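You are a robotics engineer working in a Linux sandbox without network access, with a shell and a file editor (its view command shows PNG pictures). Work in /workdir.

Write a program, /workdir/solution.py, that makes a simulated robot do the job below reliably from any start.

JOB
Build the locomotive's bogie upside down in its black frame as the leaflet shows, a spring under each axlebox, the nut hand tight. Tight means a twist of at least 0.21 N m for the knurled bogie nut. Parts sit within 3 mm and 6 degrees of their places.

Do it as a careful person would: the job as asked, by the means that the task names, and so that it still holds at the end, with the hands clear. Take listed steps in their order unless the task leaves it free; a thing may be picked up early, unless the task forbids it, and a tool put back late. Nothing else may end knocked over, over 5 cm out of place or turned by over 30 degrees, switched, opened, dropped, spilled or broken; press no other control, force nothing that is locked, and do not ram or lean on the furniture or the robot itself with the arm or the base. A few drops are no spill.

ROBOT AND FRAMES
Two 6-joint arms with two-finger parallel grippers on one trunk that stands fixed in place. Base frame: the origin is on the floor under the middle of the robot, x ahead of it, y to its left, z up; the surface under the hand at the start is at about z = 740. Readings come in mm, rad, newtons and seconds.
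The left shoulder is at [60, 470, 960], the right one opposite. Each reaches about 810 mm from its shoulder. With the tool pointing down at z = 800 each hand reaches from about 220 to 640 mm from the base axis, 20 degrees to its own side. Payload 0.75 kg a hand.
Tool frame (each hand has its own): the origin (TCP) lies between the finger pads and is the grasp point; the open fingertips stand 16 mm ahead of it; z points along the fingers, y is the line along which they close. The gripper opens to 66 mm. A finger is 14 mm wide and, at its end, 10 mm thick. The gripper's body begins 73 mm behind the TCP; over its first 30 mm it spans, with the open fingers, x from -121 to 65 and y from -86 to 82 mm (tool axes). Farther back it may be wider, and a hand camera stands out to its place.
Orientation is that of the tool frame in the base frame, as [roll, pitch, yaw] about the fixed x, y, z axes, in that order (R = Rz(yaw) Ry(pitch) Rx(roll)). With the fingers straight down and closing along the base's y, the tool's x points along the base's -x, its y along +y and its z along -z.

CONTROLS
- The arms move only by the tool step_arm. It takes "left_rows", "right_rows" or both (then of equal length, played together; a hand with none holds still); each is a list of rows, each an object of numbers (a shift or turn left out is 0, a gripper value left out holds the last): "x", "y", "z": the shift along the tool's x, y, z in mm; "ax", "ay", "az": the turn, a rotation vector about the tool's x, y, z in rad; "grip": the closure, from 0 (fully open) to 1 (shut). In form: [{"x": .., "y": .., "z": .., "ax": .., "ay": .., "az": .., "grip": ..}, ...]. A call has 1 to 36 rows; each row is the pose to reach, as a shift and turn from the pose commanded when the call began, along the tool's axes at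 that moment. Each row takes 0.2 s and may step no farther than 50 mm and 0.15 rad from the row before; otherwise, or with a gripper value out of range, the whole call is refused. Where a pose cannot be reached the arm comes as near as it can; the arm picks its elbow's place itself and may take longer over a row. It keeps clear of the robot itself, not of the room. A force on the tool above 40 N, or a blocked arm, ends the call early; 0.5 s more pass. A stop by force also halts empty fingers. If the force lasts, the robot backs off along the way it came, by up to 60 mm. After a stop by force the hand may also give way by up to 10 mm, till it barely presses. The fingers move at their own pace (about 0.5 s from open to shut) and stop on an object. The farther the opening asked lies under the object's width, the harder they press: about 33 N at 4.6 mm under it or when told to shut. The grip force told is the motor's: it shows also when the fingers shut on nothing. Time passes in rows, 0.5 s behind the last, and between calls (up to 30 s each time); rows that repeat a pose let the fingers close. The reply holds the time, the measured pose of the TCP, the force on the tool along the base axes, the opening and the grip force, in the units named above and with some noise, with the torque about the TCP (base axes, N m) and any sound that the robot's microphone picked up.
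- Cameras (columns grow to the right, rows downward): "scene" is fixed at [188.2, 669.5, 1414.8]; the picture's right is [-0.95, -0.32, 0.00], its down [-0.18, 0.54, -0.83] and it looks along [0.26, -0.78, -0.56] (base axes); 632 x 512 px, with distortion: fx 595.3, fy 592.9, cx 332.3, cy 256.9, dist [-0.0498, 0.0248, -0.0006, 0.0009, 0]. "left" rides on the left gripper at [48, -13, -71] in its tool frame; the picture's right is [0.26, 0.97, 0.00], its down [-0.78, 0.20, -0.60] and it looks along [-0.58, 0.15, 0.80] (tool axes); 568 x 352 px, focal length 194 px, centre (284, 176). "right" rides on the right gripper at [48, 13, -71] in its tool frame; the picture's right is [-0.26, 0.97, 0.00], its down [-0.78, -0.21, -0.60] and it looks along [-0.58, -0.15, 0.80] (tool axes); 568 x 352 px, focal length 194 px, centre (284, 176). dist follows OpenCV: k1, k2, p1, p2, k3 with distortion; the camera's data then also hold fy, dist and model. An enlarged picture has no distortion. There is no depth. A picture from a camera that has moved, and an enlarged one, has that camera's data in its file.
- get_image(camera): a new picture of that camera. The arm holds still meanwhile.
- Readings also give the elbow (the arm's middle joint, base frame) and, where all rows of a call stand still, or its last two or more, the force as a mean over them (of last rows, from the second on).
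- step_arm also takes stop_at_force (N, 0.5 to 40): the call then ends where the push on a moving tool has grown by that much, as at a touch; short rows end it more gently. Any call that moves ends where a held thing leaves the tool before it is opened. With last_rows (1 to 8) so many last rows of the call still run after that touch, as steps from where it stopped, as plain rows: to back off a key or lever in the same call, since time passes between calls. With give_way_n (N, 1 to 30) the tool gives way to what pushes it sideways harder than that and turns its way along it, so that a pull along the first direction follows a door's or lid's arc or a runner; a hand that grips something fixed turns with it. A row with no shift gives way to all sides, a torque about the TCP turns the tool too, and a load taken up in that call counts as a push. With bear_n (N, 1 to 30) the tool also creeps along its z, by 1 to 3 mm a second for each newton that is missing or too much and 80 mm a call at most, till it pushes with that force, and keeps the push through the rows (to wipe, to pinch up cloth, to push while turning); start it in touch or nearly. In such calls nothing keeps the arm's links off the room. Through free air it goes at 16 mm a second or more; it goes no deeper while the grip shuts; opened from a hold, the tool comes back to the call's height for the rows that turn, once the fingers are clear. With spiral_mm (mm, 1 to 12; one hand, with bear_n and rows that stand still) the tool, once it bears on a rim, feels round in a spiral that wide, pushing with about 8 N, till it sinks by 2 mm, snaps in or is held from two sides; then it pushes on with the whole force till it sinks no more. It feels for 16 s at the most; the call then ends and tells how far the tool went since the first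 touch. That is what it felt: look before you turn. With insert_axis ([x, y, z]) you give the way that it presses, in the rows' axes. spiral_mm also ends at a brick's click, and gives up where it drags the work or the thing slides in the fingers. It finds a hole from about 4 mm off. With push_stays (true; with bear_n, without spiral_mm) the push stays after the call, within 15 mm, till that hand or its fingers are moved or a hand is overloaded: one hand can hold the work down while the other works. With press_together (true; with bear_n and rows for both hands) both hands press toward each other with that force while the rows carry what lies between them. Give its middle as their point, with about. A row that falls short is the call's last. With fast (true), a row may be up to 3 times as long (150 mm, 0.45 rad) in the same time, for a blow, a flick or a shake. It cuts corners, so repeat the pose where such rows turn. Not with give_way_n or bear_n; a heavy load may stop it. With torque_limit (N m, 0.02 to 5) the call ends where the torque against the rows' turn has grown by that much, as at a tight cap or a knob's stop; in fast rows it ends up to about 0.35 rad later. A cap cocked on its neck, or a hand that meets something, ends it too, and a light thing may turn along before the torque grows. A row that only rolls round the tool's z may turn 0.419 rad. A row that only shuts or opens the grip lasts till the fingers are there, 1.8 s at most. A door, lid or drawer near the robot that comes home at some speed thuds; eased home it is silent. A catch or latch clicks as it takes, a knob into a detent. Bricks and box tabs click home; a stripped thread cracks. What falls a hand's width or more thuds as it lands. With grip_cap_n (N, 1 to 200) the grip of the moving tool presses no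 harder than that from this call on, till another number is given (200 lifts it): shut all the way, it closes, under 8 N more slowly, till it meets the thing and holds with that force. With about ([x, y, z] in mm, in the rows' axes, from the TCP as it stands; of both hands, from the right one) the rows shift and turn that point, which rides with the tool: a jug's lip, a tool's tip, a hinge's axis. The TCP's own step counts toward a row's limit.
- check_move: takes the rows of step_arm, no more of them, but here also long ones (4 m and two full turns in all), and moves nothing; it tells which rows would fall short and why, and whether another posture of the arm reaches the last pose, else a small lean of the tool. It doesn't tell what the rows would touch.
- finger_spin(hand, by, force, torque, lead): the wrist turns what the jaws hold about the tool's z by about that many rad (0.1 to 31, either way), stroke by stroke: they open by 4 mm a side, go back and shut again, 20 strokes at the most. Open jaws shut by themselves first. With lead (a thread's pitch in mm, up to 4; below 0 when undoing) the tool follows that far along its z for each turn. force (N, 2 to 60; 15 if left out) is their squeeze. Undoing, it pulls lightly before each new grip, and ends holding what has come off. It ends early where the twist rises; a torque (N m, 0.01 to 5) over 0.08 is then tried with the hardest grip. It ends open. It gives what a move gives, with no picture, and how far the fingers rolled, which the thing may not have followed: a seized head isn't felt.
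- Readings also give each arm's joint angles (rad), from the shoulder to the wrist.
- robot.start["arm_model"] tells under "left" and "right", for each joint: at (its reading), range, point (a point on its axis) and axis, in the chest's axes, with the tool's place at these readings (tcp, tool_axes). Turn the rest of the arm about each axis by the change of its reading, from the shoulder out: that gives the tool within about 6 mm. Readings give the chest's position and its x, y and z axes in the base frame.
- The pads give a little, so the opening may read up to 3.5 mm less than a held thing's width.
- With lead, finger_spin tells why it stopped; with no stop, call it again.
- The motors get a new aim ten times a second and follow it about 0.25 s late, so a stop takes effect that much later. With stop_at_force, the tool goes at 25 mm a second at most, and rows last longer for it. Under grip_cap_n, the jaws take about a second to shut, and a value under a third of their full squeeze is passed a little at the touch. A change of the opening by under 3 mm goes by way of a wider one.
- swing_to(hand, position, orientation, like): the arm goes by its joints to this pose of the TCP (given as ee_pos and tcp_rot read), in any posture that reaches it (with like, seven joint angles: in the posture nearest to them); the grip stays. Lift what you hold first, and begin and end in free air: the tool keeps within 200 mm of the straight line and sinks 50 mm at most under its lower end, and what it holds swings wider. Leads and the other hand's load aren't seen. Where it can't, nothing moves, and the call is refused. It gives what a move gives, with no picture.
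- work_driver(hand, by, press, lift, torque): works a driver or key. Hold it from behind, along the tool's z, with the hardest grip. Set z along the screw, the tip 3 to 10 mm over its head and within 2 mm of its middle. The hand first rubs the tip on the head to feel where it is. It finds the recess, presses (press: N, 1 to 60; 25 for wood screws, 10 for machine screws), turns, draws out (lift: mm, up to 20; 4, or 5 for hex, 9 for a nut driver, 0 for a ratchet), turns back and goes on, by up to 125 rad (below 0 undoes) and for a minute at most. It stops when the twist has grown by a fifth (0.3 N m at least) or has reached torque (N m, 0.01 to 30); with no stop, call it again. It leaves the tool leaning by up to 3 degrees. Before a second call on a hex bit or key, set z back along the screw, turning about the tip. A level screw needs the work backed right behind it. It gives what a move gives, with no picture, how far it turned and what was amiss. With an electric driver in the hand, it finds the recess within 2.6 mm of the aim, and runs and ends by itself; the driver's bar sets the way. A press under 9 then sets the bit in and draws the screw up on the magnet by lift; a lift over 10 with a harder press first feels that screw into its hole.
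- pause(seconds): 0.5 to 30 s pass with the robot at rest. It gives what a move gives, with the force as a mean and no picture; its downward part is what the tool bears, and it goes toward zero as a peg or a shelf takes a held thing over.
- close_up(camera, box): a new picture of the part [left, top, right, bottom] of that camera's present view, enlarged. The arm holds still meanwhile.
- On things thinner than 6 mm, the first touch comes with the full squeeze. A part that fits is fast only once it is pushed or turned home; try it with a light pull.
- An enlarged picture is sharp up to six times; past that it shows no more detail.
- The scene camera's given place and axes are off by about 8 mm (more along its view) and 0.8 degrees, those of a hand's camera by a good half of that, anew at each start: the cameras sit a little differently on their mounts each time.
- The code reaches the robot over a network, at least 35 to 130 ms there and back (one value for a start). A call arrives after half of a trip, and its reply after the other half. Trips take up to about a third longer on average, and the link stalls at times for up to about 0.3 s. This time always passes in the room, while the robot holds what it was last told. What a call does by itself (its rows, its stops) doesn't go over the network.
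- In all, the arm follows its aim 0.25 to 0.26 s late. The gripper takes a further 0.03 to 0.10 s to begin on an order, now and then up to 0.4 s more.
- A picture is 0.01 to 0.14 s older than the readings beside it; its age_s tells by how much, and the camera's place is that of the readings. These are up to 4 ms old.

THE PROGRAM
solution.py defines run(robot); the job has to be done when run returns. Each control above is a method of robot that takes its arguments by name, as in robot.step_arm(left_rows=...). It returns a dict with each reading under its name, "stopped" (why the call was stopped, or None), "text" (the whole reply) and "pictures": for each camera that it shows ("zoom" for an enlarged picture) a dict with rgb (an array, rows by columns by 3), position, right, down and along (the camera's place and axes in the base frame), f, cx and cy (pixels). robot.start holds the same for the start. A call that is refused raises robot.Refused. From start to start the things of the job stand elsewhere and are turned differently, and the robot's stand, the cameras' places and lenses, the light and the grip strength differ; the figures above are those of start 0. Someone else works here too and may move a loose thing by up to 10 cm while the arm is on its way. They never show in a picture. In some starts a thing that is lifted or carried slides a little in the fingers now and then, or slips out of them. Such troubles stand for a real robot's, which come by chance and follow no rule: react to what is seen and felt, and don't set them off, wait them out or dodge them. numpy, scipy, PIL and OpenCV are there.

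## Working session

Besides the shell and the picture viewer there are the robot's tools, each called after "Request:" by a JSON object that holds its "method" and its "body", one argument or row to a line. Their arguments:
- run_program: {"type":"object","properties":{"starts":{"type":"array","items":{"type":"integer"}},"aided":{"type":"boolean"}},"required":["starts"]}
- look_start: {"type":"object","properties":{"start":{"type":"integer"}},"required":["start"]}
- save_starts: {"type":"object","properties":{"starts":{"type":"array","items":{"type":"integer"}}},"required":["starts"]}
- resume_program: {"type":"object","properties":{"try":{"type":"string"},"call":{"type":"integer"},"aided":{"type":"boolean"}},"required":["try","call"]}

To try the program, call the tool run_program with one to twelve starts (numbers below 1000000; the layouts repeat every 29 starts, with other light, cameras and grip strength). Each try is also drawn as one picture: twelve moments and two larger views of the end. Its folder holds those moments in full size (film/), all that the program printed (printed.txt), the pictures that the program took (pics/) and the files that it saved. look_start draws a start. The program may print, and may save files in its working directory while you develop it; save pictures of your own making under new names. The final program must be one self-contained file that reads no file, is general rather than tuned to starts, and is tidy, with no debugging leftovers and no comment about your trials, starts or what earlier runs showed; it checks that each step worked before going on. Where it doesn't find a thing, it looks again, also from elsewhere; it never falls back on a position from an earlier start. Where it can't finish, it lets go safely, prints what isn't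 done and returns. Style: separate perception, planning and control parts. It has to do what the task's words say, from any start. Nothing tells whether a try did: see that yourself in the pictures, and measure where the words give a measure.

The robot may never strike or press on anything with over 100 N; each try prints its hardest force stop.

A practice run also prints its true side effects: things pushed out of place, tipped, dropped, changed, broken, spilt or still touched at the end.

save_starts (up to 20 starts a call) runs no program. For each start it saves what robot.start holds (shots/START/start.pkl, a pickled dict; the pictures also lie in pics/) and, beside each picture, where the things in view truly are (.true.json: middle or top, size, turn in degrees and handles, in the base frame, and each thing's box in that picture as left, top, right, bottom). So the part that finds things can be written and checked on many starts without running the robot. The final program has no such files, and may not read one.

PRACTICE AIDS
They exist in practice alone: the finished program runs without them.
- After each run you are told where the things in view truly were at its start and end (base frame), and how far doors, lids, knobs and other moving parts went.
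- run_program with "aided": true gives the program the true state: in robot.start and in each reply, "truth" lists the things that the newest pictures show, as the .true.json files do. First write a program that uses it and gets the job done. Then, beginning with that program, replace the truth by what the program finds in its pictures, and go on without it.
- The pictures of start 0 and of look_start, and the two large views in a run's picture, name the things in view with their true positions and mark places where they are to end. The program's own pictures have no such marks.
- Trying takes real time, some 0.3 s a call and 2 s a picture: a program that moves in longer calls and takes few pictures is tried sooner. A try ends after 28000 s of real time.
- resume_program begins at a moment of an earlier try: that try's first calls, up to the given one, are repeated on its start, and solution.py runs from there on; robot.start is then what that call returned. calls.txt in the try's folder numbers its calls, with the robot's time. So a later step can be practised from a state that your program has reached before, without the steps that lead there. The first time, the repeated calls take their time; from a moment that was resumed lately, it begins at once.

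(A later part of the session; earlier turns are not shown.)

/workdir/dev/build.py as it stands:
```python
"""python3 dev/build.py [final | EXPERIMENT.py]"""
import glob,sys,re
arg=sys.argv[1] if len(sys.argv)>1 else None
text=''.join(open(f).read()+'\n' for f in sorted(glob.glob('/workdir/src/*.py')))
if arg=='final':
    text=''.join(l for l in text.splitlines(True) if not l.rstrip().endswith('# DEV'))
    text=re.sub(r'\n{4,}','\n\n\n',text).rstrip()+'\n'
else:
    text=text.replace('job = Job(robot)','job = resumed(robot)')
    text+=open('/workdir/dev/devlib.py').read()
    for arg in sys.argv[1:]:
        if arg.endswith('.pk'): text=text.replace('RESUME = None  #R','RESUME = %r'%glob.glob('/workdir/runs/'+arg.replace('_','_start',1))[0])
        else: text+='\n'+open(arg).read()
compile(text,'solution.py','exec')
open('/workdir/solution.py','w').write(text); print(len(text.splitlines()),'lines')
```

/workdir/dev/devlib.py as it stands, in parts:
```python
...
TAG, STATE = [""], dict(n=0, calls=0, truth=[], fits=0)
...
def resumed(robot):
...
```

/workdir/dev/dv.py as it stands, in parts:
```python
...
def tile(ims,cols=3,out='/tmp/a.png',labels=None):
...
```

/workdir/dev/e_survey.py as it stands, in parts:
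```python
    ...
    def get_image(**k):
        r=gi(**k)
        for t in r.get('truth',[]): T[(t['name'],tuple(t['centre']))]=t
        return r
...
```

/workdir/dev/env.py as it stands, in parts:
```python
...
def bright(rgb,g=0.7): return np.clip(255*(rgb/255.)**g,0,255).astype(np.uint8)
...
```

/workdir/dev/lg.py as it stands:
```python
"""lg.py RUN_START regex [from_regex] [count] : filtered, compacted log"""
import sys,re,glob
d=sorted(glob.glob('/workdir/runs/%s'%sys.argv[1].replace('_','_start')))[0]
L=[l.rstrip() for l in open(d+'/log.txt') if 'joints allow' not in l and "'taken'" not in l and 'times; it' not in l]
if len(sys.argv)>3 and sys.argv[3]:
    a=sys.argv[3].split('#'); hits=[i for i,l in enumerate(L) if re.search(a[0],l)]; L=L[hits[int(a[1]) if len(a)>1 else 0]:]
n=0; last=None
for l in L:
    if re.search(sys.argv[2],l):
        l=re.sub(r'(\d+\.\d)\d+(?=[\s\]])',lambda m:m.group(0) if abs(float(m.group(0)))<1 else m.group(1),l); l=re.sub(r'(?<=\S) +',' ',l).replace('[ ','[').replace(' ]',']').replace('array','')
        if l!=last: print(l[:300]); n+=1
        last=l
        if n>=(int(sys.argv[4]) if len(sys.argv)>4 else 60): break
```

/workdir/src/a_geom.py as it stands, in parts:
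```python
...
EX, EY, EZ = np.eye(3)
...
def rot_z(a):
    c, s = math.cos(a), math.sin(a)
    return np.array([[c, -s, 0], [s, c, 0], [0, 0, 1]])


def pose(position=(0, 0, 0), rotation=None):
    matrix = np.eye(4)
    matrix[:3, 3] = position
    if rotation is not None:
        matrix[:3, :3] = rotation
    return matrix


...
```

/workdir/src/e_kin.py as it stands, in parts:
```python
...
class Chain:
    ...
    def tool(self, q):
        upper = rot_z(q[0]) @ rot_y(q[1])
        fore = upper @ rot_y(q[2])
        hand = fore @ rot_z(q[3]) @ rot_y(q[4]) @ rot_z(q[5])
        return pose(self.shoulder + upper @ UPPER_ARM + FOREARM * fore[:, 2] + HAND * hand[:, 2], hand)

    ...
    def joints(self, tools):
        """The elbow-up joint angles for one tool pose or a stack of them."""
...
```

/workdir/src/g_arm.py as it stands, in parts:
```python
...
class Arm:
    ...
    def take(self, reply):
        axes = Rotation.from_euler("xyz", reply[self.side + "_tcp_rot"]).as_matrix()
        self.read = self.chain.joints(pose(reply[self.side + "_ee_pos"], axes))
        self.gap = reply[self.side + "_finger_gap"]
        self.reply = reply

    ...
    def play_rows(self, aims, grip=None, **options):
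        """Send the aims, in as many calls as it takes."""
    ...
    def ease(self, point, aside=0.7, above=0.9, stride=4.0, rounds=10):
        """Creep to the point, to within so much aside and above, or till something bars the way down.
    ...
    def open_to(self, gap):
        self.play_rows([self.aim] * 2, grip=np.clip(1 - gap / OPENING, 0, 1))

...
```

View /workdir/runs/036_start10/film.png

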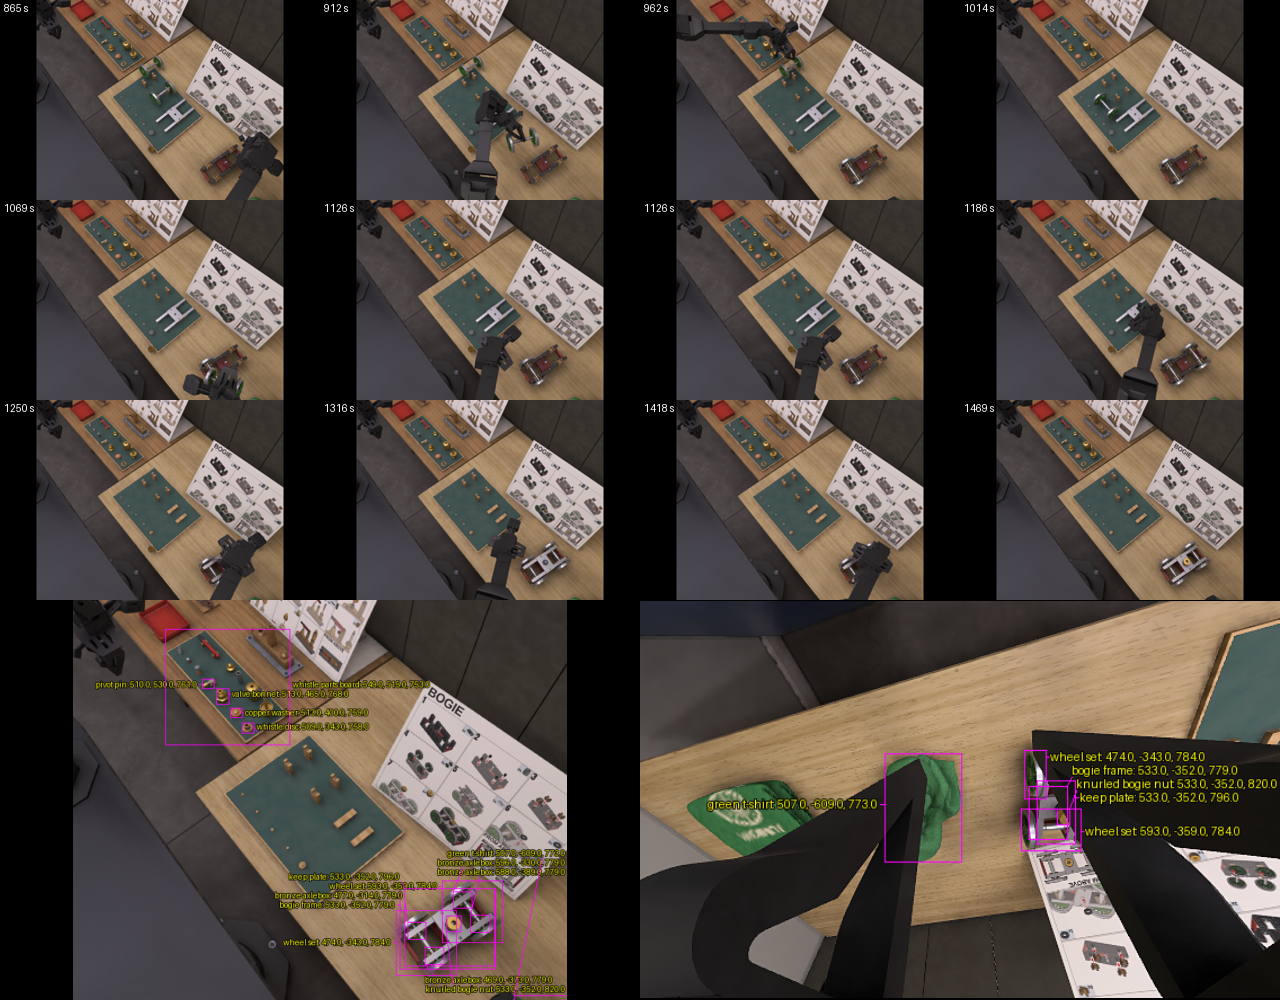

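```bash
cd /workdir
sed -n '895,915p' runs/036_start10/calls.txt; python3 dev/lg.py 036_10 'ease|rows' 'PLAN nut right seat' 60 | tail -22; cat > dev/e_nut.py <<'E'
def run(robot):
    job = resumed(robot); arm = job.right; R = job.robot
    def nut():
        R.get_image(camera='right'); t = [t for t in STATE['truth'] if 'nut' in t['name']]
        return t and (t[0]['centre'], t[0]['yaw'], t[0]['tilt'])
    def show(tag): print(tag, arm.tool[:3, 3], 'q6 %.2f' % arm.read[5], 'lag', ((arm.chain.joints(arm.aim) - arm.read) * 1000).round(), arm.reply['right_force'], arm.reply['right_torque'], arm.gap, nut())
    show('start')
    def roll(angle, **k):
        n = math.ceil(abs(angle) / 0.3)
        try: arm.play_rows([arm.aim @ pose(rotation=rot_z(angle * (i + 1) / n)) for i in range(n)], **k)
        except Stopped as s: print(s)
    for _ in range(3):
        roll(0.7); show('roll')
    r = R.finger_spin(hand='right', by=3.0, lead=1.25, torque=0.3); arm.take(r); print(r['text'][:300], '...', r['text'][-300:]); show('spin')
E
python3 dev/build.py 036_10/job_0905nut.pk dev/e_nut.py
```

```text
895 1333.0 s close_up
896 1333.4 s get_image
897 1334.8 s step_arm
898 1336.0 s step_arm
899 1337.1 s step_arm
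900 1338.1 s step_arm
901 1339.2 s step_arm
902 1340.2 s step_arm
903 1341.3 s step_arm
904 1342.3 s step_arm
905 1343.4 s step_arm
906 1417.8 s finger_spin
907 1451.1 s finger_spin
908 1452.2 s step_arm
909 1453.8 s step_arm
910 1455.5 s step_arm
911 1456.8 s step_arm
912 1460.0 s step_arm
913 1460.1 s get_image
914 1460.5 s close_up
915 1466.9 s step_arm
    ease [0.8 -0.47 0.] [0.9 -0.37 0.31] [-0.6, 0.4, 4.0] 0
      rows 899 right 2 [535.5 -352.4 840.4] 27.1
    ease [0.9 -0.37 0.] [0.29 -0.27 3.3] [4.4, 1.5, 2.0] 0
      rows 900 right 2 [535.4 -352.5 843.2] 27.1
    ease [0.29 -0.27 3.3] [0.39 -0.17 0.51] [8.8, 3.1, -6.5] 0
      rows 901 right 2 [536.7 -352.4 840.6] 27.1
    ease [0.39 -0.17 -3.] [-0.92 -0.26 -5.8] [-10.2, -2.8, 0.9] 0
      rows 902 right 2 [536.5 -352.5 839.9] 27.1
    ease [-0.92 -0.26 -3.] [-0.71 -0.16 -5.1] [-1.6, -0.2, 2.9] 1
      rows 903 right 2 [536.3 -352.7 838.0] 27.1
    ease [-0.71 -0.16 -3.] [-0.52 0.04 -3.2] [-2.7, -0.9, 2.4] 0
      rows 904 right 2 [536.3 -352.6 837.2] 27.1
    ease [-0.52 0.04 -3.] [-0.52 -0.06 -2.4] [1.3, 0.2, 3.7] 0
      rows 905 right 2 [534.9 -352.4 833.7] 27.1
    ease [-0.52 -0.06 -2.4] [0.87 -0.27 1.0] [-7.0, -1.7, 2.2] 0
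      rows 908 right 2 [537.8 -352.1 820.3] 27.2
      rows 909 right 2 [537.6 -351.9 820.4] 37.0
      rows 910 right 5 [536.1 -356.6 849.0] 37.0
      rows 911 right 2 [535.8 -356.7 849.3] 44.9
      rows 912 right 12 [509.2 -375.4 893.8] 44.9
      rows 915 right 27 [319.4 -465.0 1019.0] 44.9
      rows 916 left 6 [318.8 470.1 1020.8] 21.6
2603 lines
```

Request:
{"method": "resume_program", "body": {
  "try": "036_start10",
  "call": 905,
  "aided": true
}}

```text
start 10: the program ran to its end; ended at 1404 s after 9 calls; force stops 0; side effects: bg keep is still touched; bg nut is still touched; picture: runs/037_start10/film.png
truly, at the start (base frame, mm): bogie frame middle [523.0, -347.0, 779.0], turned -12.0 degrees; bogie spring middle [514.0, 219.0, 757.0], turned 65.0 degrees; bronze axlebox middle [467.0, -126.0, 761.0], turned -25.0 degrees; bogie spring middle [379.0, 62.0, 757.0], turned -115.0 degrees; bronze axlebox middle [447.0, 199.0, 761.0], turned 52.0 degrees; bogie spring middle [326.0, 95.0, 747.0], turned 71.0 degrees; bronze axlebox middle [477.0, -175.0, 751.0], turned 144.0 degrees; bogie spring middle [413.0, -165.0, 747.0], turned -15.0 degrees; bronze axlebox middle [349.0, -168.0, 751.0], turned 1.0 degrees; wheel set middle [598.0, 220.0, 783.0], turned 90.0 degrees; wheel set middle [545.0, 64.0, 791.0], turned -90.0 degrees; keep plate middle [525.0, -50.0, 764.0], turned 0.0 degrees; thick washer middle [387.0, -45.0, 760.0], turned -90.0 degrees; knurled bogie nut middle [342.0, -104.0, 752.0], turned 3.0 degrees; bogie parts board middle [487.0, 45.0, 766.0], turned -90.0 degrees; bogie leaflet middle [766.0, -187.0, 873.0], turned -83.0 degrees
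truly, at the end (base frame, mm): bogie frame middle [533.0, -351.0, 779.0], turned -8.0 degrees; bronze axlebox middle [588.0, -389.0, 779.0], turned -8.0 degrees; bronze axlebox middle [597.0, -330.0, 779.0], turned -8.0 degrees; bronze axlebox middle [477.0, -314.0, 779.0], turned 173.0 degrees; bronze axlebox middle [470.0, -373.0, 779.0], turned -7.0 degrees; wheel set middle [593.0, -357.0, 789.0], turned -1.0 degrees; wheel set middle [474.0, -343.0, 784.0], turned 173.0 degrees; keep plate middle [533.0, -351.0, 800.0], turned 174.0 degrees; thick washer middle [533.0, -351.0, 806.0], turned -159.0 degrees; knurled bogie nut middle [533.0, -351.0, 820.0], turned -64.0 degrees; green t-shirt middle [507.0, -609.0, 773.0]; bogie leaflet middle [766.0, -187.0, 873.0], turned -83.0 degrees; valve bonnet middle [513.0, 465.0, 768.0], turned -90.0 degrees; pivot pin middle [510.0, 530.0, 761.0], turned -90.0 degrees; copper washer middle [513.0, 400.0, 759.0], turned -90.0 degrees; whistle disc middle [509.0, 343.0, 758.0], turned -90.0 degrees
start [ 534.98 -352.48  833.74] q6 0.36 lag [-6.  7. -7. -7.  9. -2.] [-7.0, -1.7, 2.2] [-0.07, -0.1, 0.05] 27.1 ([532.0, -351.0, 823.0], 57.0, 1)
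roll [ 535.97 -352.99  834.54] q6 1.06 lag [-5.  6. -3. -3.  5. -0.] [-0.1, 0.6, 1.2] [0.13, 0.01, -0.06] 27.1 ([533.0, -352.0, 822.0], 17.0, 1)
roll [ 535.97 -352.99  834.14] q6 1.76 lag [-5.  5. -3. -3.  6. -2.] [-2.3, -0.3, 2.4] [0.13, -0.11, -0.02] 27.1 ([533.0, -352.0, 822.0], -23.0, 0)
roll [ 535.57 -353.09  833.33] q6 2.46 lag [-6.  3. -2. -3.  4.  3.] [-7.2, -1.1, 0.5] [0.18, 0.04, 0.04] 27.1 ([533.0, -351.0, 820.0], -63.0, 0)
time_s: 1403.7
left_ee_pos: [315.3, 474.5, 1015.7]
left_tcp_rot: [3.121, -0.033, -3.132]
left_force: [-0.6, 0.4, -0.3]
left_torque: [0.0, -0.01, 0.04]
left_finger_gap: 21.8
left_grip_force: 0.0
left_joint angles: [-0.002, -0.307, 0.0, 2.042, -0.021, 1.442, 0.009]
left_elbow: [28.5, 471.9, 1263.4]
ri ...  12.8
right_joint angles: [0.244, 0.641, 0.0, 1.426, 0.005, 1.077, 2.913]
right_elbow: [281.1, -416.7, 1166.6]
chest position: [0.0, 0.1, 960.1]
chest axes: [[1.0, 0.0, 0.0001], [0.0, 1.0, -0.0001], [-0.0001, 0.0001, 1.0]]
fingers rolled: 0.052
strokes: 3
stopped: the arm has no room for the strokes
spin [ 538.66 -351.41  823.28] q6 2.92 lag [  -2.  -29.   19.  -17.    7. -457.] [-0.9, 1.3, 5.0] [0.03, 0.02, 0.03] 27.5 ([533.0, -351.0, 820.0], -64.0, 0)
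```

```bash
cd /workdir && ls runs/037_start10/film runs/037_start10/pics; cat > /tmp/v2.py <<'E'
exec(open('/workdir/dev/env.py').read())
from PIL import Image
F=sorted(glob.glob('/workdir/runs/037_start10/pics/*.png')); G=sorted(glob.glob('/workdir/runs/037_start10/film/*.png'))
ims=[bright(np.array(Image.open(f).convert('RGB'))) for f in (F[0],F[-2],F[-1])]
g=np.array(Image.open(G[-1]).convert('RGB'))[230:400,330:604]; ims.append(cv2.resize(g,(568,352),interpolation=cv2.INTER_CUBIC))
tile(ims,2)
E
python3 /tmp/v2.py
```

```text
runs/037_start10/film:
00_865s.png
01_912s.png
02_962s.png
03_1014s.png
04_1069s.png
05_1126s.png
06_1126s.png
07_1185s.png
08_1249s.png
09_1315s.png
10_1404s.png
11_1404s.png

runs/037_start10/pics:
970_right.json
970_right.png
972_right.json
972_right.png
974_right.json
974_right.png
976_right.json
976_right.png
979_right.json
979_right.png
```

View /tmp/a.png

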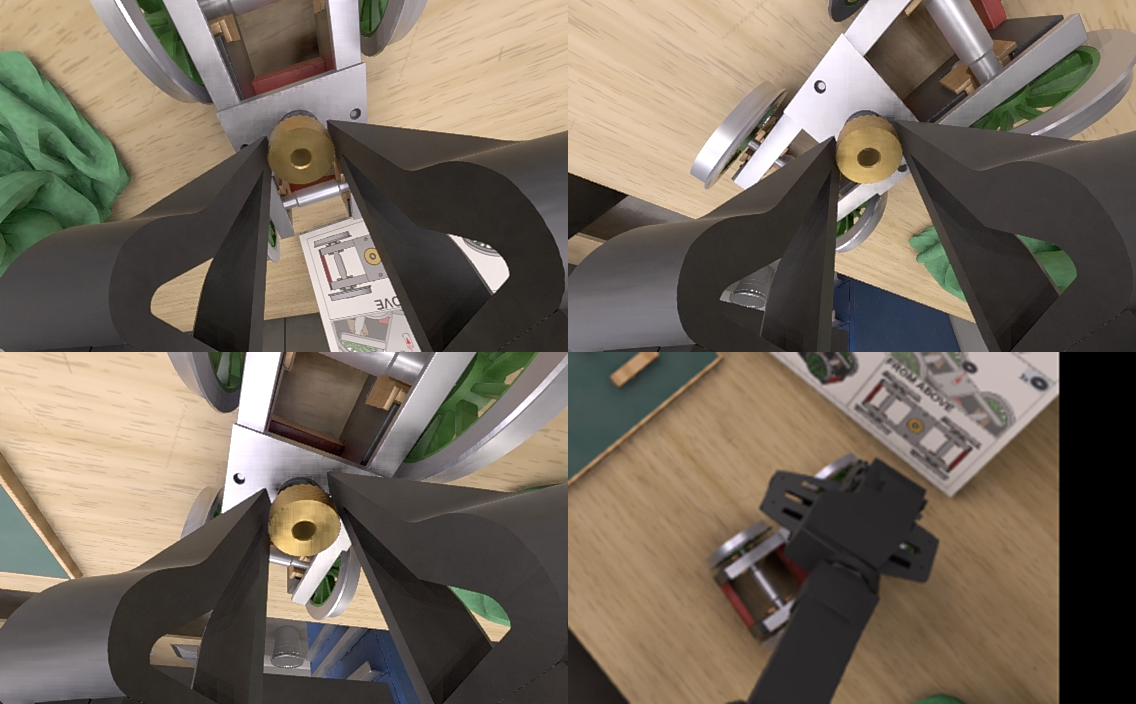

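```bash
cd /workdir && cat > dev/e_nut.py <<'E'
def run(robot):
    job = resumed(robot); arm = job.right; R = job.robot
    print([(t['name'][:7], t['centre'], t['yaw']) for t in STATE['truth'] if t['name'][:4] in ('whee', 'keep', 'thic')])
    def nut():
        R.get_image(camera='right'); t = [t for t in STATE['truth'] if 'nut' in t['name']]; f = [t for t in STATE['truth'] if 'frame' in t['name']]
        return t and (t[0]['centre'], t[0]['yaw']), f and f[0]['yaw']
    def show(tag): print(tag, arm.tool[:3, 3].round(1), 'q6 %.2f' % arm.read[5], 'lag6 %.0f' % ((arm.chain.joints(arm.aim) - arm.read)[5] * 1000), 'Tz', arm.reply['right_torque'][2], arm.gap, arm.reply['right_grip_force'], *nut())
    def roll(angle, step=0.3, **k):
        n = math.ceil(abs(angle) / step)
        try: arm.play_rows([arm.aim @ pose(rotation=rot_z(angle * (i + 1) / n)) for i in range(n)], **k)
        except Stopped as s: print(s); return True
    home = arm.tool[:3, 3] - 7 * EZ
    for k in range(10):
        st = roll(2.6 - arm.read[5], torque_limit=0.12); show('roll')
        if st: break
        arm.open_to(35); roll(-5.2, 0.41); arm.ease(home, aside=0.9, above=1.5); arm.open_to(0)
    for k in range(8):
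        roll(0.02); show('nudge')
    print([(t['name'][:7], t['centre'], t['yaw']) for t in STATE['truth'] if t['name'][:4] in ('whee', 'keep', 'thic')])
E
python3 dev/build.py 036_10/job_0905nut.pk dev/e_nut.py
```

```text
2608 lines
```

Request:
{"method": "resume_program", "body": {
  "try": "036_start10",
  "call": 905,
  "aided": true
}}

```text
start 10: the program ran to its end; ended at 1394 s after 36 calls; force stops 0; side effects: bg nut is still touched; bg wheels0 does not stay where it was left; bg washer does not stay where it was left; bg keep does not stay where it was left; picture: runs/038_start10/film.png
truly, at the start (base frame, mm): bogie frame middle [523.0, -347.0, 779.0], turned -12.0 degrees; bogie spring middle [514.0, 219.0, 757.0], turned 65.0 degrees; bronze axlebox middle [467.0, -126.0, 761.0], turned -25.0 degrees; bogie spring middle [379.0, 62.0, 757.0], turned -115.0 degrees; bronze axlebox middle [447.0, 199.0, 761.0], turned 52.0 degrees; bogie spring middle [326.0, 95.0, 747.0], turned 71.0 degrees; bronze axlebox middle [477.0, -175.0, 751.0], turned 144.0 degrees; bogie spring middle [413.0, -165.0, 747.0], turned -15.0 degrees; bronze axlebox middle [349.0, -168.0, 751.0], turned 1.0 degrees; wheel set middle [598.0, 220.0, 783.0], turned 90.0 degrees; wheel set middle [545.0, 64.0, 791.0], turned -90.0 degrees; keep plate middle [525.0, -50.0, 764.0], turned 0.0 degrees; thick washer middle [387.0, -45.0, 760.0], turned -90.0 degrees; knurled bogie nut middle [342.0, -104.0, 752.0], turned 3.0 degrees; bogie parts board middle [487.0, 45.0, 766.0], turned -90.0 degrees; bogie leaflet middle [766.0, -187.0, 873.0], turned -83.0 degrees
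truly, at the end (base frame, mm): bogie frame middle [531.0, -352.0, 779.0], turned -8.0 degrees; bronze axlebox middle [587.0, -390.0, 779.0], turned -8.0 degrees; bronze axlebox middle [476.0, -314.0, 779.0], turned 172.0 degrees; bronze axlebox middle [468.0, -373.0, 779.0], turned -8.0 degrees; wheel set middle [591.0, -358.0, 789.0], turned -2.0 degrees; wheel set middle [472.0, -344.0, 784.0], turned 172.0 degrees; keep plate middle [532.0, -352.0, 800.0], turned 174.0 degrees; thick washer middle [531.0, -351.0, 806.0], turned 95.0 degrees; knurled bogie nut middle [531.0, -352.0, 817.0], turned -136.0 degrees; green t-shirt middle [507.0, -609.0, 773.0]; bogie leaflet middle [766.0, -187.0, 873.0], turned -83.0 degrees; valve bonnet middle [513.0, 465.0, 768.0], turned -90.0 degrees; pivot pin middle [510.0, 530.0, 761.0], turned -90.0 degrees; copper washer middle [513.0, 400.0, 759.0], turned -90.0 degrees; whistle disc middle [509.0, 343.0, 758.0], turned -90.0 degrees; whistle parts board middle [549.0, 515.0, 753.0], turned -90.0 degrees
[('wheel s', [593.0, -357.0, 789.0], -2.0), ('wheel s', [474.0, -343.0, 784.0], 173.0), ('keep pl', [533.0, -351.0, 800.0], 174.0), ('thick w', [533.0, -351.0, 806.0], -159.0)]
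roll [ 535.5 -352.8  833.2] q6 2.59 lag6 7 Tz 0.0 26.9 20.3 ([533.0, -351.0, 820.0], -70.0) -8.0
roll [ 532.9 -354.9  826. ] q6 2.60 lag6 -3 Tz 0.0 26.3 20.3 ([531.0, -352.0, 819.0], -3.0) -8.0
roll [ 534.7 -352.7  824.9] q6 2.59 lag6 7 Tz 0.08 26.7 20.3 ([531.0, -352.0, 818.0], 60.0) -8.0
stopped in row 12 (right hand): the torque grew by the amount asked; the commanded pose is now the measured one
roll [ 534.5 -352.8  824.1] q6 0.68 lag6 -0 Tz -0.13 26.7 20.1 ([531.0, -352.0, 818.0], -129.0) -8.0
nudge [ 534.5 -352.8  824.1] q6 0.67 lag6 30 Tz 0.0 26.7 19.9 ([531.0, -352.0, 818.0], -129.0) -8.0
nudge [ 534.5 -352.8  824.1] q6 0.68 lag6 35 Tz 0.05 26.7 20.1 ([531.0, -352.0, 818.0], -130.0) -8.0
nudge [ 534.5 -352.8  824.1] q6 0.71 lag6 32 Tz 0.1 26.7 21.1 ([531.0, -352.0, 818.0], -131.0) -8.0
nudge [ 534.5 -352.8  824.1] q6 0.73 lag6 30 Tz 0.11 26.7 19.9 ([531.0, -352.0, 818.0], -132.0) -8.0
nudge [ 534.5 -352.8  824.1] q6 0.75 lag6 31 Tz 0.07 26.7 20.1 ([531.0, -352.0, 818.0], -133.0) -8.0
nudge [ 534.5 -352.8  824.1] q6 0.77 lag6 28 Tz 0.04 26.7 19.9 ([531.0, -352.0, 818.0], -134.0) -8.0
nudge [ 534.5 -352.8  824.1] q6 0.79 lag6 29 Tz 0.06 26.7 19.8 ([531.0, -352.0, 817.0], -136.0) -8.0
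nudge [ 534.5 -352.8  824.1] q6 0.80 lag6 34 Tz 0.16 26.7 20.4 ([531.0, -352.0, 817.0], -136.0) -8.0
[('wheel s', [591.0, -358.0, 789.0], -2.0), ('wheel s', [472.0, -344.0, 784.0], 172.0), ('keep pl', [532.0, -352.0, 800.0], 174.0), ('thick w', [531.0, -351.0, 806.0], 95.0)]
```

```bash
cd /workdir && cat src/d_stock.py src/c_vision.py
```

```text
# ======================================================================================
# Perception: keeping track of the parts
# ======================================================================================

SURE = {FRAME: 0.55, WHEEL_SET: 0.45, KEEP_PLATE: 0.55, SPRING: 0.69, AXLEBOX: 0.62, WASHER: 0.74, NUT: 0.66}
DOUBTFUL = 0.45
FRAME_NEARBY = spread((8, 8, 3), (0.012, 0.012, 0.08))


def turned_spread(axes, shift, angle):
    """Like spread, with the deviations given along the axes."""
    both = np.kron(np.eye(2), axes[:3, :3])
    return both @ spread(shift, angle) @ both.T


class Stock:
    """The parts as last seen, and the spots that may be parts."""

    def __init__(self, ground):
        self.ground, self.parts, self.doubts = ground, [], []

    def of(self, kind):
        return [part for part in self.parts if part.kind is kind]

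    @property
    def frame(self):
        return self.of(FRAME)[0]

    def loose(self):
        return [part for part in self.parts if part.seat is None and part.kind is not FRAME]

    def missing(self):
        return [kind for kind in (*LARGE, WASHER, NUT, AXLEBOX, SPRING) if len(self.of(kind)) < kind.count]

    def room(self, *without):
        return Room(self.ground, [part.body for part in self.parts if part not in without])

    def bodies(self, *without):
        return self.room(*without).bodies + [(RIM, self.ground.board)]

    def move_frame(self, place):
        self.frame.pose = place
        for part in self.parts:
            if part.seat:
                part.pose = place @ part.seat.pose

    def note(self, kind, fit):
        """Take a fit for a part if it is good and no better one stands in its place, else for a doubt."""
        part = Part(kind, fit)
        rivals = [other for other in self.parts if other.kind.shape.distance([apply(inverse(other.pose), part.middle)])[0] < 2.5]
        if fit.score < DOUBTFUL or any(other.kind in LARGE or other.seat or other.margin >= part.margin for other in rivals):
            return
        if part.margin < 0:
            self.doubts.append(part)
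        else:
            self.parts = [other for other in self.parts if other not in rivals] + [part]

    def add_large(self, view):
        for kind in LARGE:
            if kind in self.missing():
                explained = silhouettes(view, own_fingers(view) + [part.body for part in self.parts], 4)
                for fit in find_large(kind, view, self.ground, explained):
                    if kind in self.missing() and all(norm(part.middle - fit.pose[:3, 3]) > 45 for part in self.of(kind)):
                        self.parts.append(Part(kind, fit))

    def triangulate(self, views):
        """Fit the large parts to all the views at once."""
        for part in self.parts:
            showing = [view.screened(self.room(part).bodies) for view in views if view.sees(part.middle[None], 40)[0]]
            fit = fit_edges(part.kind.shape, part.pose, showing[::1 + len(showing) // 9], spread(15, 0.2), (6, 4, 3, 2, 2))
            log("large", part.kind.name, part.score, fit.score, fit.pose[:3, 3], fit.pose[:3, 3] - part.middle)  # DEV
            if part.kind is WHEEL_SET and fit.score > 0.4:
                part.pose = fit.pose

    def spots(self, kind, view):
        """Where the view shows what may be another part of the kind."""
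        margin = 2 * view.scale_at(view.on_level(view.size / 2, TABLE))
        return spots_of(kind, view, self.ground, silhouettes(view, self.bodies() + own_fingers(view), margin))

    def refit(self, part, view):
        """The fit of a loose part near where it was last seen."""
        if part.kind in SMALL:
            return recognise(part.kind, view, part.middle, self.ground, self.bodies(part), part.pose)
        view, shape = view.screened(self.room(part).bodies), part.kind.shape
        starts = (part.pose, slide_search(shape, part.pose, view, 20 * view.scale_at(part.middle)).pose)
        starts = [fit_edges(shape, start, [view], spread((15, 15, 4), 0.15), (14, 10, 7)).pose for start in starts]
        return max((fit_lying(part.kind, start, view, self.ground) for start in starts), key=lambda fit: fit.score)

    def hunt_frame(self, view):
        """The fit of the frame after it has been moved."""
        frame = self.frame
        guesses = [flat_pose(*frame.middle[:2] + (x, y), yaw_of(frame.pose) + yaw)
                   for x in (-70, 0, 70) for y in (-70, 0, 70) for yaw in np.radians(np.arange(-84, 85, 8))]
        guesses = [guess for guess in guesses if view.sees(guess[None, :3, 3] + 30 * EZ, 20)[0]] or [frame.pose]
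        fits, before = [], frame.pose
        for slid in best_slides(FRAME.shape, guesses, view.screened([part.body for part in self.loose()]), 42, 4):
            self.move_frame(self.ground.lay(FRAME, slid.pose, view.eye))
            fits.append(self.refit_frame([view]))
        self.move_frame(before)
        return max(fits, key=lambda fit: fit.score * (fit.count > 300))

    def refit_frame(self, views):
        """The fit of the frame near where it was last seen; the first view is a wide one."""
        frame = self.frame
        views = [view.screened([part.body for part in self.parts if part is not frame]) for view in views]
        expected = flat_pose(*frame.middle[:2], yaw_of(frame.pose))
        fit = fit_edges(FRAME.shape, frame.pose, views[:1], FRAME_NEARBY, (7, 5, 3, 2), expected)
        if fit.score < SURE[FRAME] + 0.1:
            slid = slide_search(FRAME.shape, frame.pose, views[0], 25 * views[0].scale_at(frame.middle)).pose
            fit = max(fit, fit_edges(FRAME.shape, slid, views[:1], FRAME_NEARBY, (14, 10, 7, 5, 3, 2), expected), key=lambda fit: fit.score)
        if len(views) > 1:
            fit.pose = fit_edges(FRAME.shape, fit.pose, views, FRAME_NEARBY, (4, 3, 3), expected).pose
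        return fit


def fit_held(kind, view, grasp):
    """The fit of the part between the fingers, where it may have slid or swung from the planned grasp."""
    expected = view.tool @ inverse(grasp)
    scale = view.scale_at(expected[:3, 3])
    reaches = [max(2, round(reach * min(scale, 6))) for reach in (2.5, 1.8, 1.2, 0.8, 0.5, 0.4)]
    if kind is SPRING:
        best = fit_edges(kind.shape, expected, [view], turned_spread(view.tool, (1.0, 0.4, 0.3), 0.01), reaches)
        best.pose = aligned(kind, best.pose, expected)
        return best
    prior = turned_spread(view.tool, (3, 0.4, 3), (0.02, 0.25, 0.02))
    best = fit_edges(kind.shape, expected, [view], prior, reaches)
    if best.score < 0.7:
        for x, z, angle in ((4, 0, 0), (-4, 0, 0), (0, 5, 0), (0, -5, 0), (0, 0, 0.3), (0, 0, -0.3), (0, 3, 0.6), (0, 3, -0.6)):
            start = nudged(expected, np.r_[view.tool[:3, :3] @ (x, 0, z), angle * view.tool[:3, 1]])
            fit = fit_edges(kind.shape, start, [view], prior, reaches, expected)
            best = fit if fit.score > best.score + 0.04 else best
    best.pose = aligned(kind, best.pose, expected)
    return best
# ======================================================================================
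# Perception: pictures, and fitting a shape's edges to them
# ======================================================================================

class View:
    """One picture, with the pose of its camera (x right, y down, z ahead)."""

    def __init__(self, picture, camera):
        self.f, self.centre = picture["f"], vec(picture["cx"], picture["cy"]) - 0.5
        self.camera, self.screens = camera, []
        self.show(picture["rgb"])

    def show(self, rgb):
        self.rgb, self.size, self.maps = rgb, vec(rgb.shape[1], rgb.shape[0]), None
        self.tone = cv2.GaussianBlur(np.log(rgb.astype(np.float32) + 25), (0, 0), 0.9)

    def showing(self, image, blur):
        """The same view with the edges of another, single-channel image."""
        view = copy.copy(self)
        view.tone, view.maps = cv2.GaussianBlur(np.dstack([image] * 3).astype(np.float32), (0, 0), blur), None
        return view

    def cut(self, point, half, grain):
        """The part of the view within half (mm) of the point, at no less than grain (mm) a pixel."""
        scale = self.scale_at(point)
        low = np.clip(self.project(point) - half * scale, 0, self.size - 24).astype(int)
        high = np.clip(self.project(point) + half * scale, low + 24, self.size).astype(int)
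        factor = min(1.0, 1 / (grain * scale))
        view = copy.copy(self)
        view.show(cv2.resize(self.rgb[low[1]:high[1], low[0]:high[0]], None, fx=factor, fy=factor, interpolation=cv2.INTER_AREA))
        view.f, view.centre = self.f * factor, (self.centre - low + 0.5) * factor - 0.5
        return view

    def screened(self, bodies):
        """The same view, knowing that these bodies (shape, pose) hide what lies behind them."""
        view = copy.copy(self)
        view.screens = self.screens + [(shape, place, -0.3) for shape, place in bodies]
        return view

    def scale_at(self, point):
        return self.f / max(self.local(point)[2], 20.0)

    def chroma(self):
        """Each pixel's log ratios of red to green and of green to blue."""
        return -np.diff(np.log(cv2.GaussianBlur(self.rgb.astype(np.float32), (0, 0), 1.1) + 4), axis=2)

    @property
    def eye(self):
        return self.camera[:3, 3]

    def local(self, points):
        return (np.asarray(points, float) - self.eye) @ self.camera[:3, :3]

    def project(self, points):
        local = self.local(points)
        return self.centre + self.f * local[..., :2] / np.maximum(local[..., 2:], 1.0)

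    def rays(self, pixels):
        flat = (np.asarray(pixels, float) - self.centre) / self.f
        return unit(np.concatenate([flat, np.ones(flat.shape[:-1] + (1,))], -1)) @ self.camera[:3, :3].T

    def on_level(self, pixels, height):
        rays = self.rays(pixels)
        return self.eye + rays * ((height - self.eye[2]) / np.minimum(rays[..., 2:], -1e-3))

    def sees(self, points, border=3):
        """Which points lie in the picture and behind none of its screens (shape, pose, margin)."""
        pixels = self.project(points)
        seen = (self.local(points)[:, 2] > 5) & ((pixels > border) & (pixels < self.size - 1 - border)).all(1)
        for shape, place, margin in self.screens:
            if seen.any():
                back = inverse(place)
                seen[seen] = ~shape.hides(apply(back, points[seen]), apply(back, self.eye), margin)
        return seen

    def sample(self, image, pixels):
        grid = np.asarray(pixels, np.float32)
        return cv2.remap(image, grid[..., 0], grid[..., 1], cv2.INTER_LINEAR, borderMode=cv2.BORDER_REPLICATE)

    def edges_of(self, shape, place):
        """The shape's visible edge points: in space, in the picture, and their normals there."""
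        points, tangents = shape.outline(apply(inverse(place), self.eye))
        points, tangents = apply(place, points), tangents @ place[:3, :3].T
        seen = self.sees(points)
        points, tangents = points[seen], tangents[seen]
        pixels = self.project(points)
        along = self.project(points + 0.1 * tangents) - pixels
        scale = 0.1 * self.f / self.local(points)[:, 2]
        keep = np.linalg.norm(along, axis=1) > 0.3 * scale
        along = unit(along[keep])
        return points[keep], pixels[keep], np.c_[-along[:, 1], along[:, 0]]

    def contrast(self, pixels, normals, reach):
        """How strongly the picture changes across each edge point, at each offset within reach."""
        offsets = np.arange(-reach - 2, reach + 3)
        line = pixels[:, None] + offsets[None, :, None] * normals[:, None]
        along = 1.5 * np.c_[normals[:, 1], -normals[:, 0]][:, None]
        ahead, behind = self.sample(self.tone, line + along), self.sample(self.tone, line - along)
        profile = (ahead + behind + self.sample(self.tone, line)) / 3
        across = np.linalg.norm(profile[:, 2:] - profile[:, :-2], axis=2) / 2
        lengthwise = np.linalg.norm(ahead - behind, axis=2)[:, 1:-1] / 3
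        return np.maximum(across - lengthwise, 0)

    def nearest_edges(self, pixels, normals, reach):
        """For each point, the offset of the likeliest edge along its normal and its weight."""
        strength = self.contrast(pixels, normals, reach)
        before, here, after = strength[:, :-2], strength[:, 1:-1], strength[:, 2:]
        offsets = np.arange(-reach, reach + 1)
        weight = here ** 2 / (here ** 2 + EDGE_CONTRAST ** 2)
        merit = np.sqrt(here) * weight * (here >= before) * (here > after) * np.exp(-1.5 * (offsets / reach) ** 2)
        rows, best = np.arange(len(pixels)), merit.argmax(1)
        b, h, a = before[rows, best], here[rows, best], after[rows, best]
        fine = np.clip(0.5 * (a - b) / np.maximum(2 * h - a - b, 1e-6), -0.5, 0.5)
        return offsets[best] + fine, weight[rows, best] * (merit[rows, best] > 0)

    def pixel_rates(self, points, normals):
        """How each point's pixel moves along its normal as the point moves in space."""
        local = self.local(points)
        rates = np.c_[normals, -(normals * local[:, :2]).sum(1) / local[:, 2]] * (self.f / local[:, 2:])
        return rates @ self.camera[:3, :3].T


EDGE_CONTRAST = 0.03


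def spread(shift, angle):
    """The information matrix of a pose known to these deviations (each a number or three)."""
    return np.diag(1 / np.r_[np.ones(3) * shift, np.ones(3) * angle] ** 2)


class Fit:
    """A fitted pose, the share of the shape's edges that the pictures bear out, and their number."""

    def __init__(self, place, score, count, information=None):
        self.pose, self.score, self.count, self.information = place, score, count, information
        self.flat = False


def fit_edges(shape, place, views, prior, reaches=(8, 5, 3, 3, 2), expected=None):
    """Move the shape till its edges lie on those of the views; prior ties it to the expected pose."""
    expected = place if expected is None else expected
    score, count, information = 0.0, 0, np.zeros((6, 6))
    for reach in reaches:
        rates, offsets, weights = [np.zeros((0, 6))], [np.zeros(0)], [np.zeros(0)]
        for view in views:
            points, pixels, normals = view.edges_of(shape, place)
            if len(points):
                offset, weight = view.nearest_edges(pixels, normals, reach)
                rate = view.pixel_rates(points, normals)
                rates.append(np.c_[rate, np.cross(points - place[:3, 3], rate)])
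                offsets.append(offset)
                weights.append(weight)
        rates, offsets, weights = np.vstack(rates), np.concatenate(offsets), np.concatenate(weights)
        if len(offsets) < 8:
            return Fit(place, 0.0, 0, information)
        pull, step = prior @ difference(expected, place), np.zeros(6)
        for width in (0.6 * reach, 0.45 * reach, 0.35 * reach):
            robust = weights / (1 + ((offsets - rates @ step) / width) ** 2) ** 2
            weighted = rates * (robust / (1.5 * max(width, 1.0)) ** 2)[:, None]
            information = weighted.T @ rates
            step = np.linalg.solve(information + prior, weighted.T @ offsets + pull)
        place = nudged(place, step)
        score = float(np.mean(weights * np.exp(-0.5 * ((offsets - rates @ step) / 1.2) ** 2)))
        count = len(offsets)
    return Fit(place, score, count, information)


def slide_search(shape, place, view, reach, most=300):
    """The shape slid across the view, by up to reach pixels, to where most edges bear it out."""
    points, pixels, normals = view.edges_of(shape, place)
    if len(points) < 8:
        return Fit(place, 0.0, 0)
    pick = np.linspace(0, len(points) - 1, min(most, len(points))).astype(int)
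    maps = edge_maps(view)
    bins = np.round(np.arctan2(normals[pick, 1], normals[pick, 0]) / math.pi * len(maps)).astype(int) % len(maps)
    reach = min(int(reach), EDGE_MAP_RIM)
    total = np.zeros((2 * reach + 1, 2 * reach + 1), np.float32)
    for (u, v), index in zip(np.round(pixels[pick]).astype(int) + EDGE_MAP_RIM, bins):
        total += maps[index][v - reach:v + reach + 1, u - reach:u + reach + 1]
    v, u = np.unravel_index(total.argmax(), total.shape)
    middle = points.mean(0)
    ray = view.rays(view.project(middle) + vec(u - reach, v - reach))
    shift = view.eye + ray * norm(middle - view.eye) - middle
    return Fit(shifted(place, shift), float(total[v, u]) / len(pick), len(points))


EDGE_MAP_RIM = 160


def edge_maps(view, count=12):
    """For each edge direction, how near each pixel is to a clear edge of that direction."""
    if view.maps is None:
        gx, gy = cv2.Sobel(view.tone, -1, 1, 0) / 8, cv2.Sobel(view.tone, -1, 0, 1) / 8
        xx, xy, yy = (cv2.GaussianBlur((a * b).sum(2), (0, 0), 0.8) for a, b in ((gx, gx), (gx, gy), (gy, gy)))
        power = np.sqrt((xx - yy) ** 2 + 4 * xy ** 2)
        weight = power / (power + (1.5 * EDGE_CONTRAST) ** 2)
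        direction = 0.5 * np.arctan2(2 * xy, xx - yy)
        view.maps = []
        for index in range(count):
            agree = weight * np.exp(-(np.sin(direction - index * math.pi / count) / 0.3) ** 2)
            agree = cv2.GaussianBlur(cv2.dilate(agree.astype(np.float32), np.ones((3, 3))), (0, 0), 1.0)
            view.maps.append(np.pad(agree, EDGE_MAP_RIM))
    return view.maps
```

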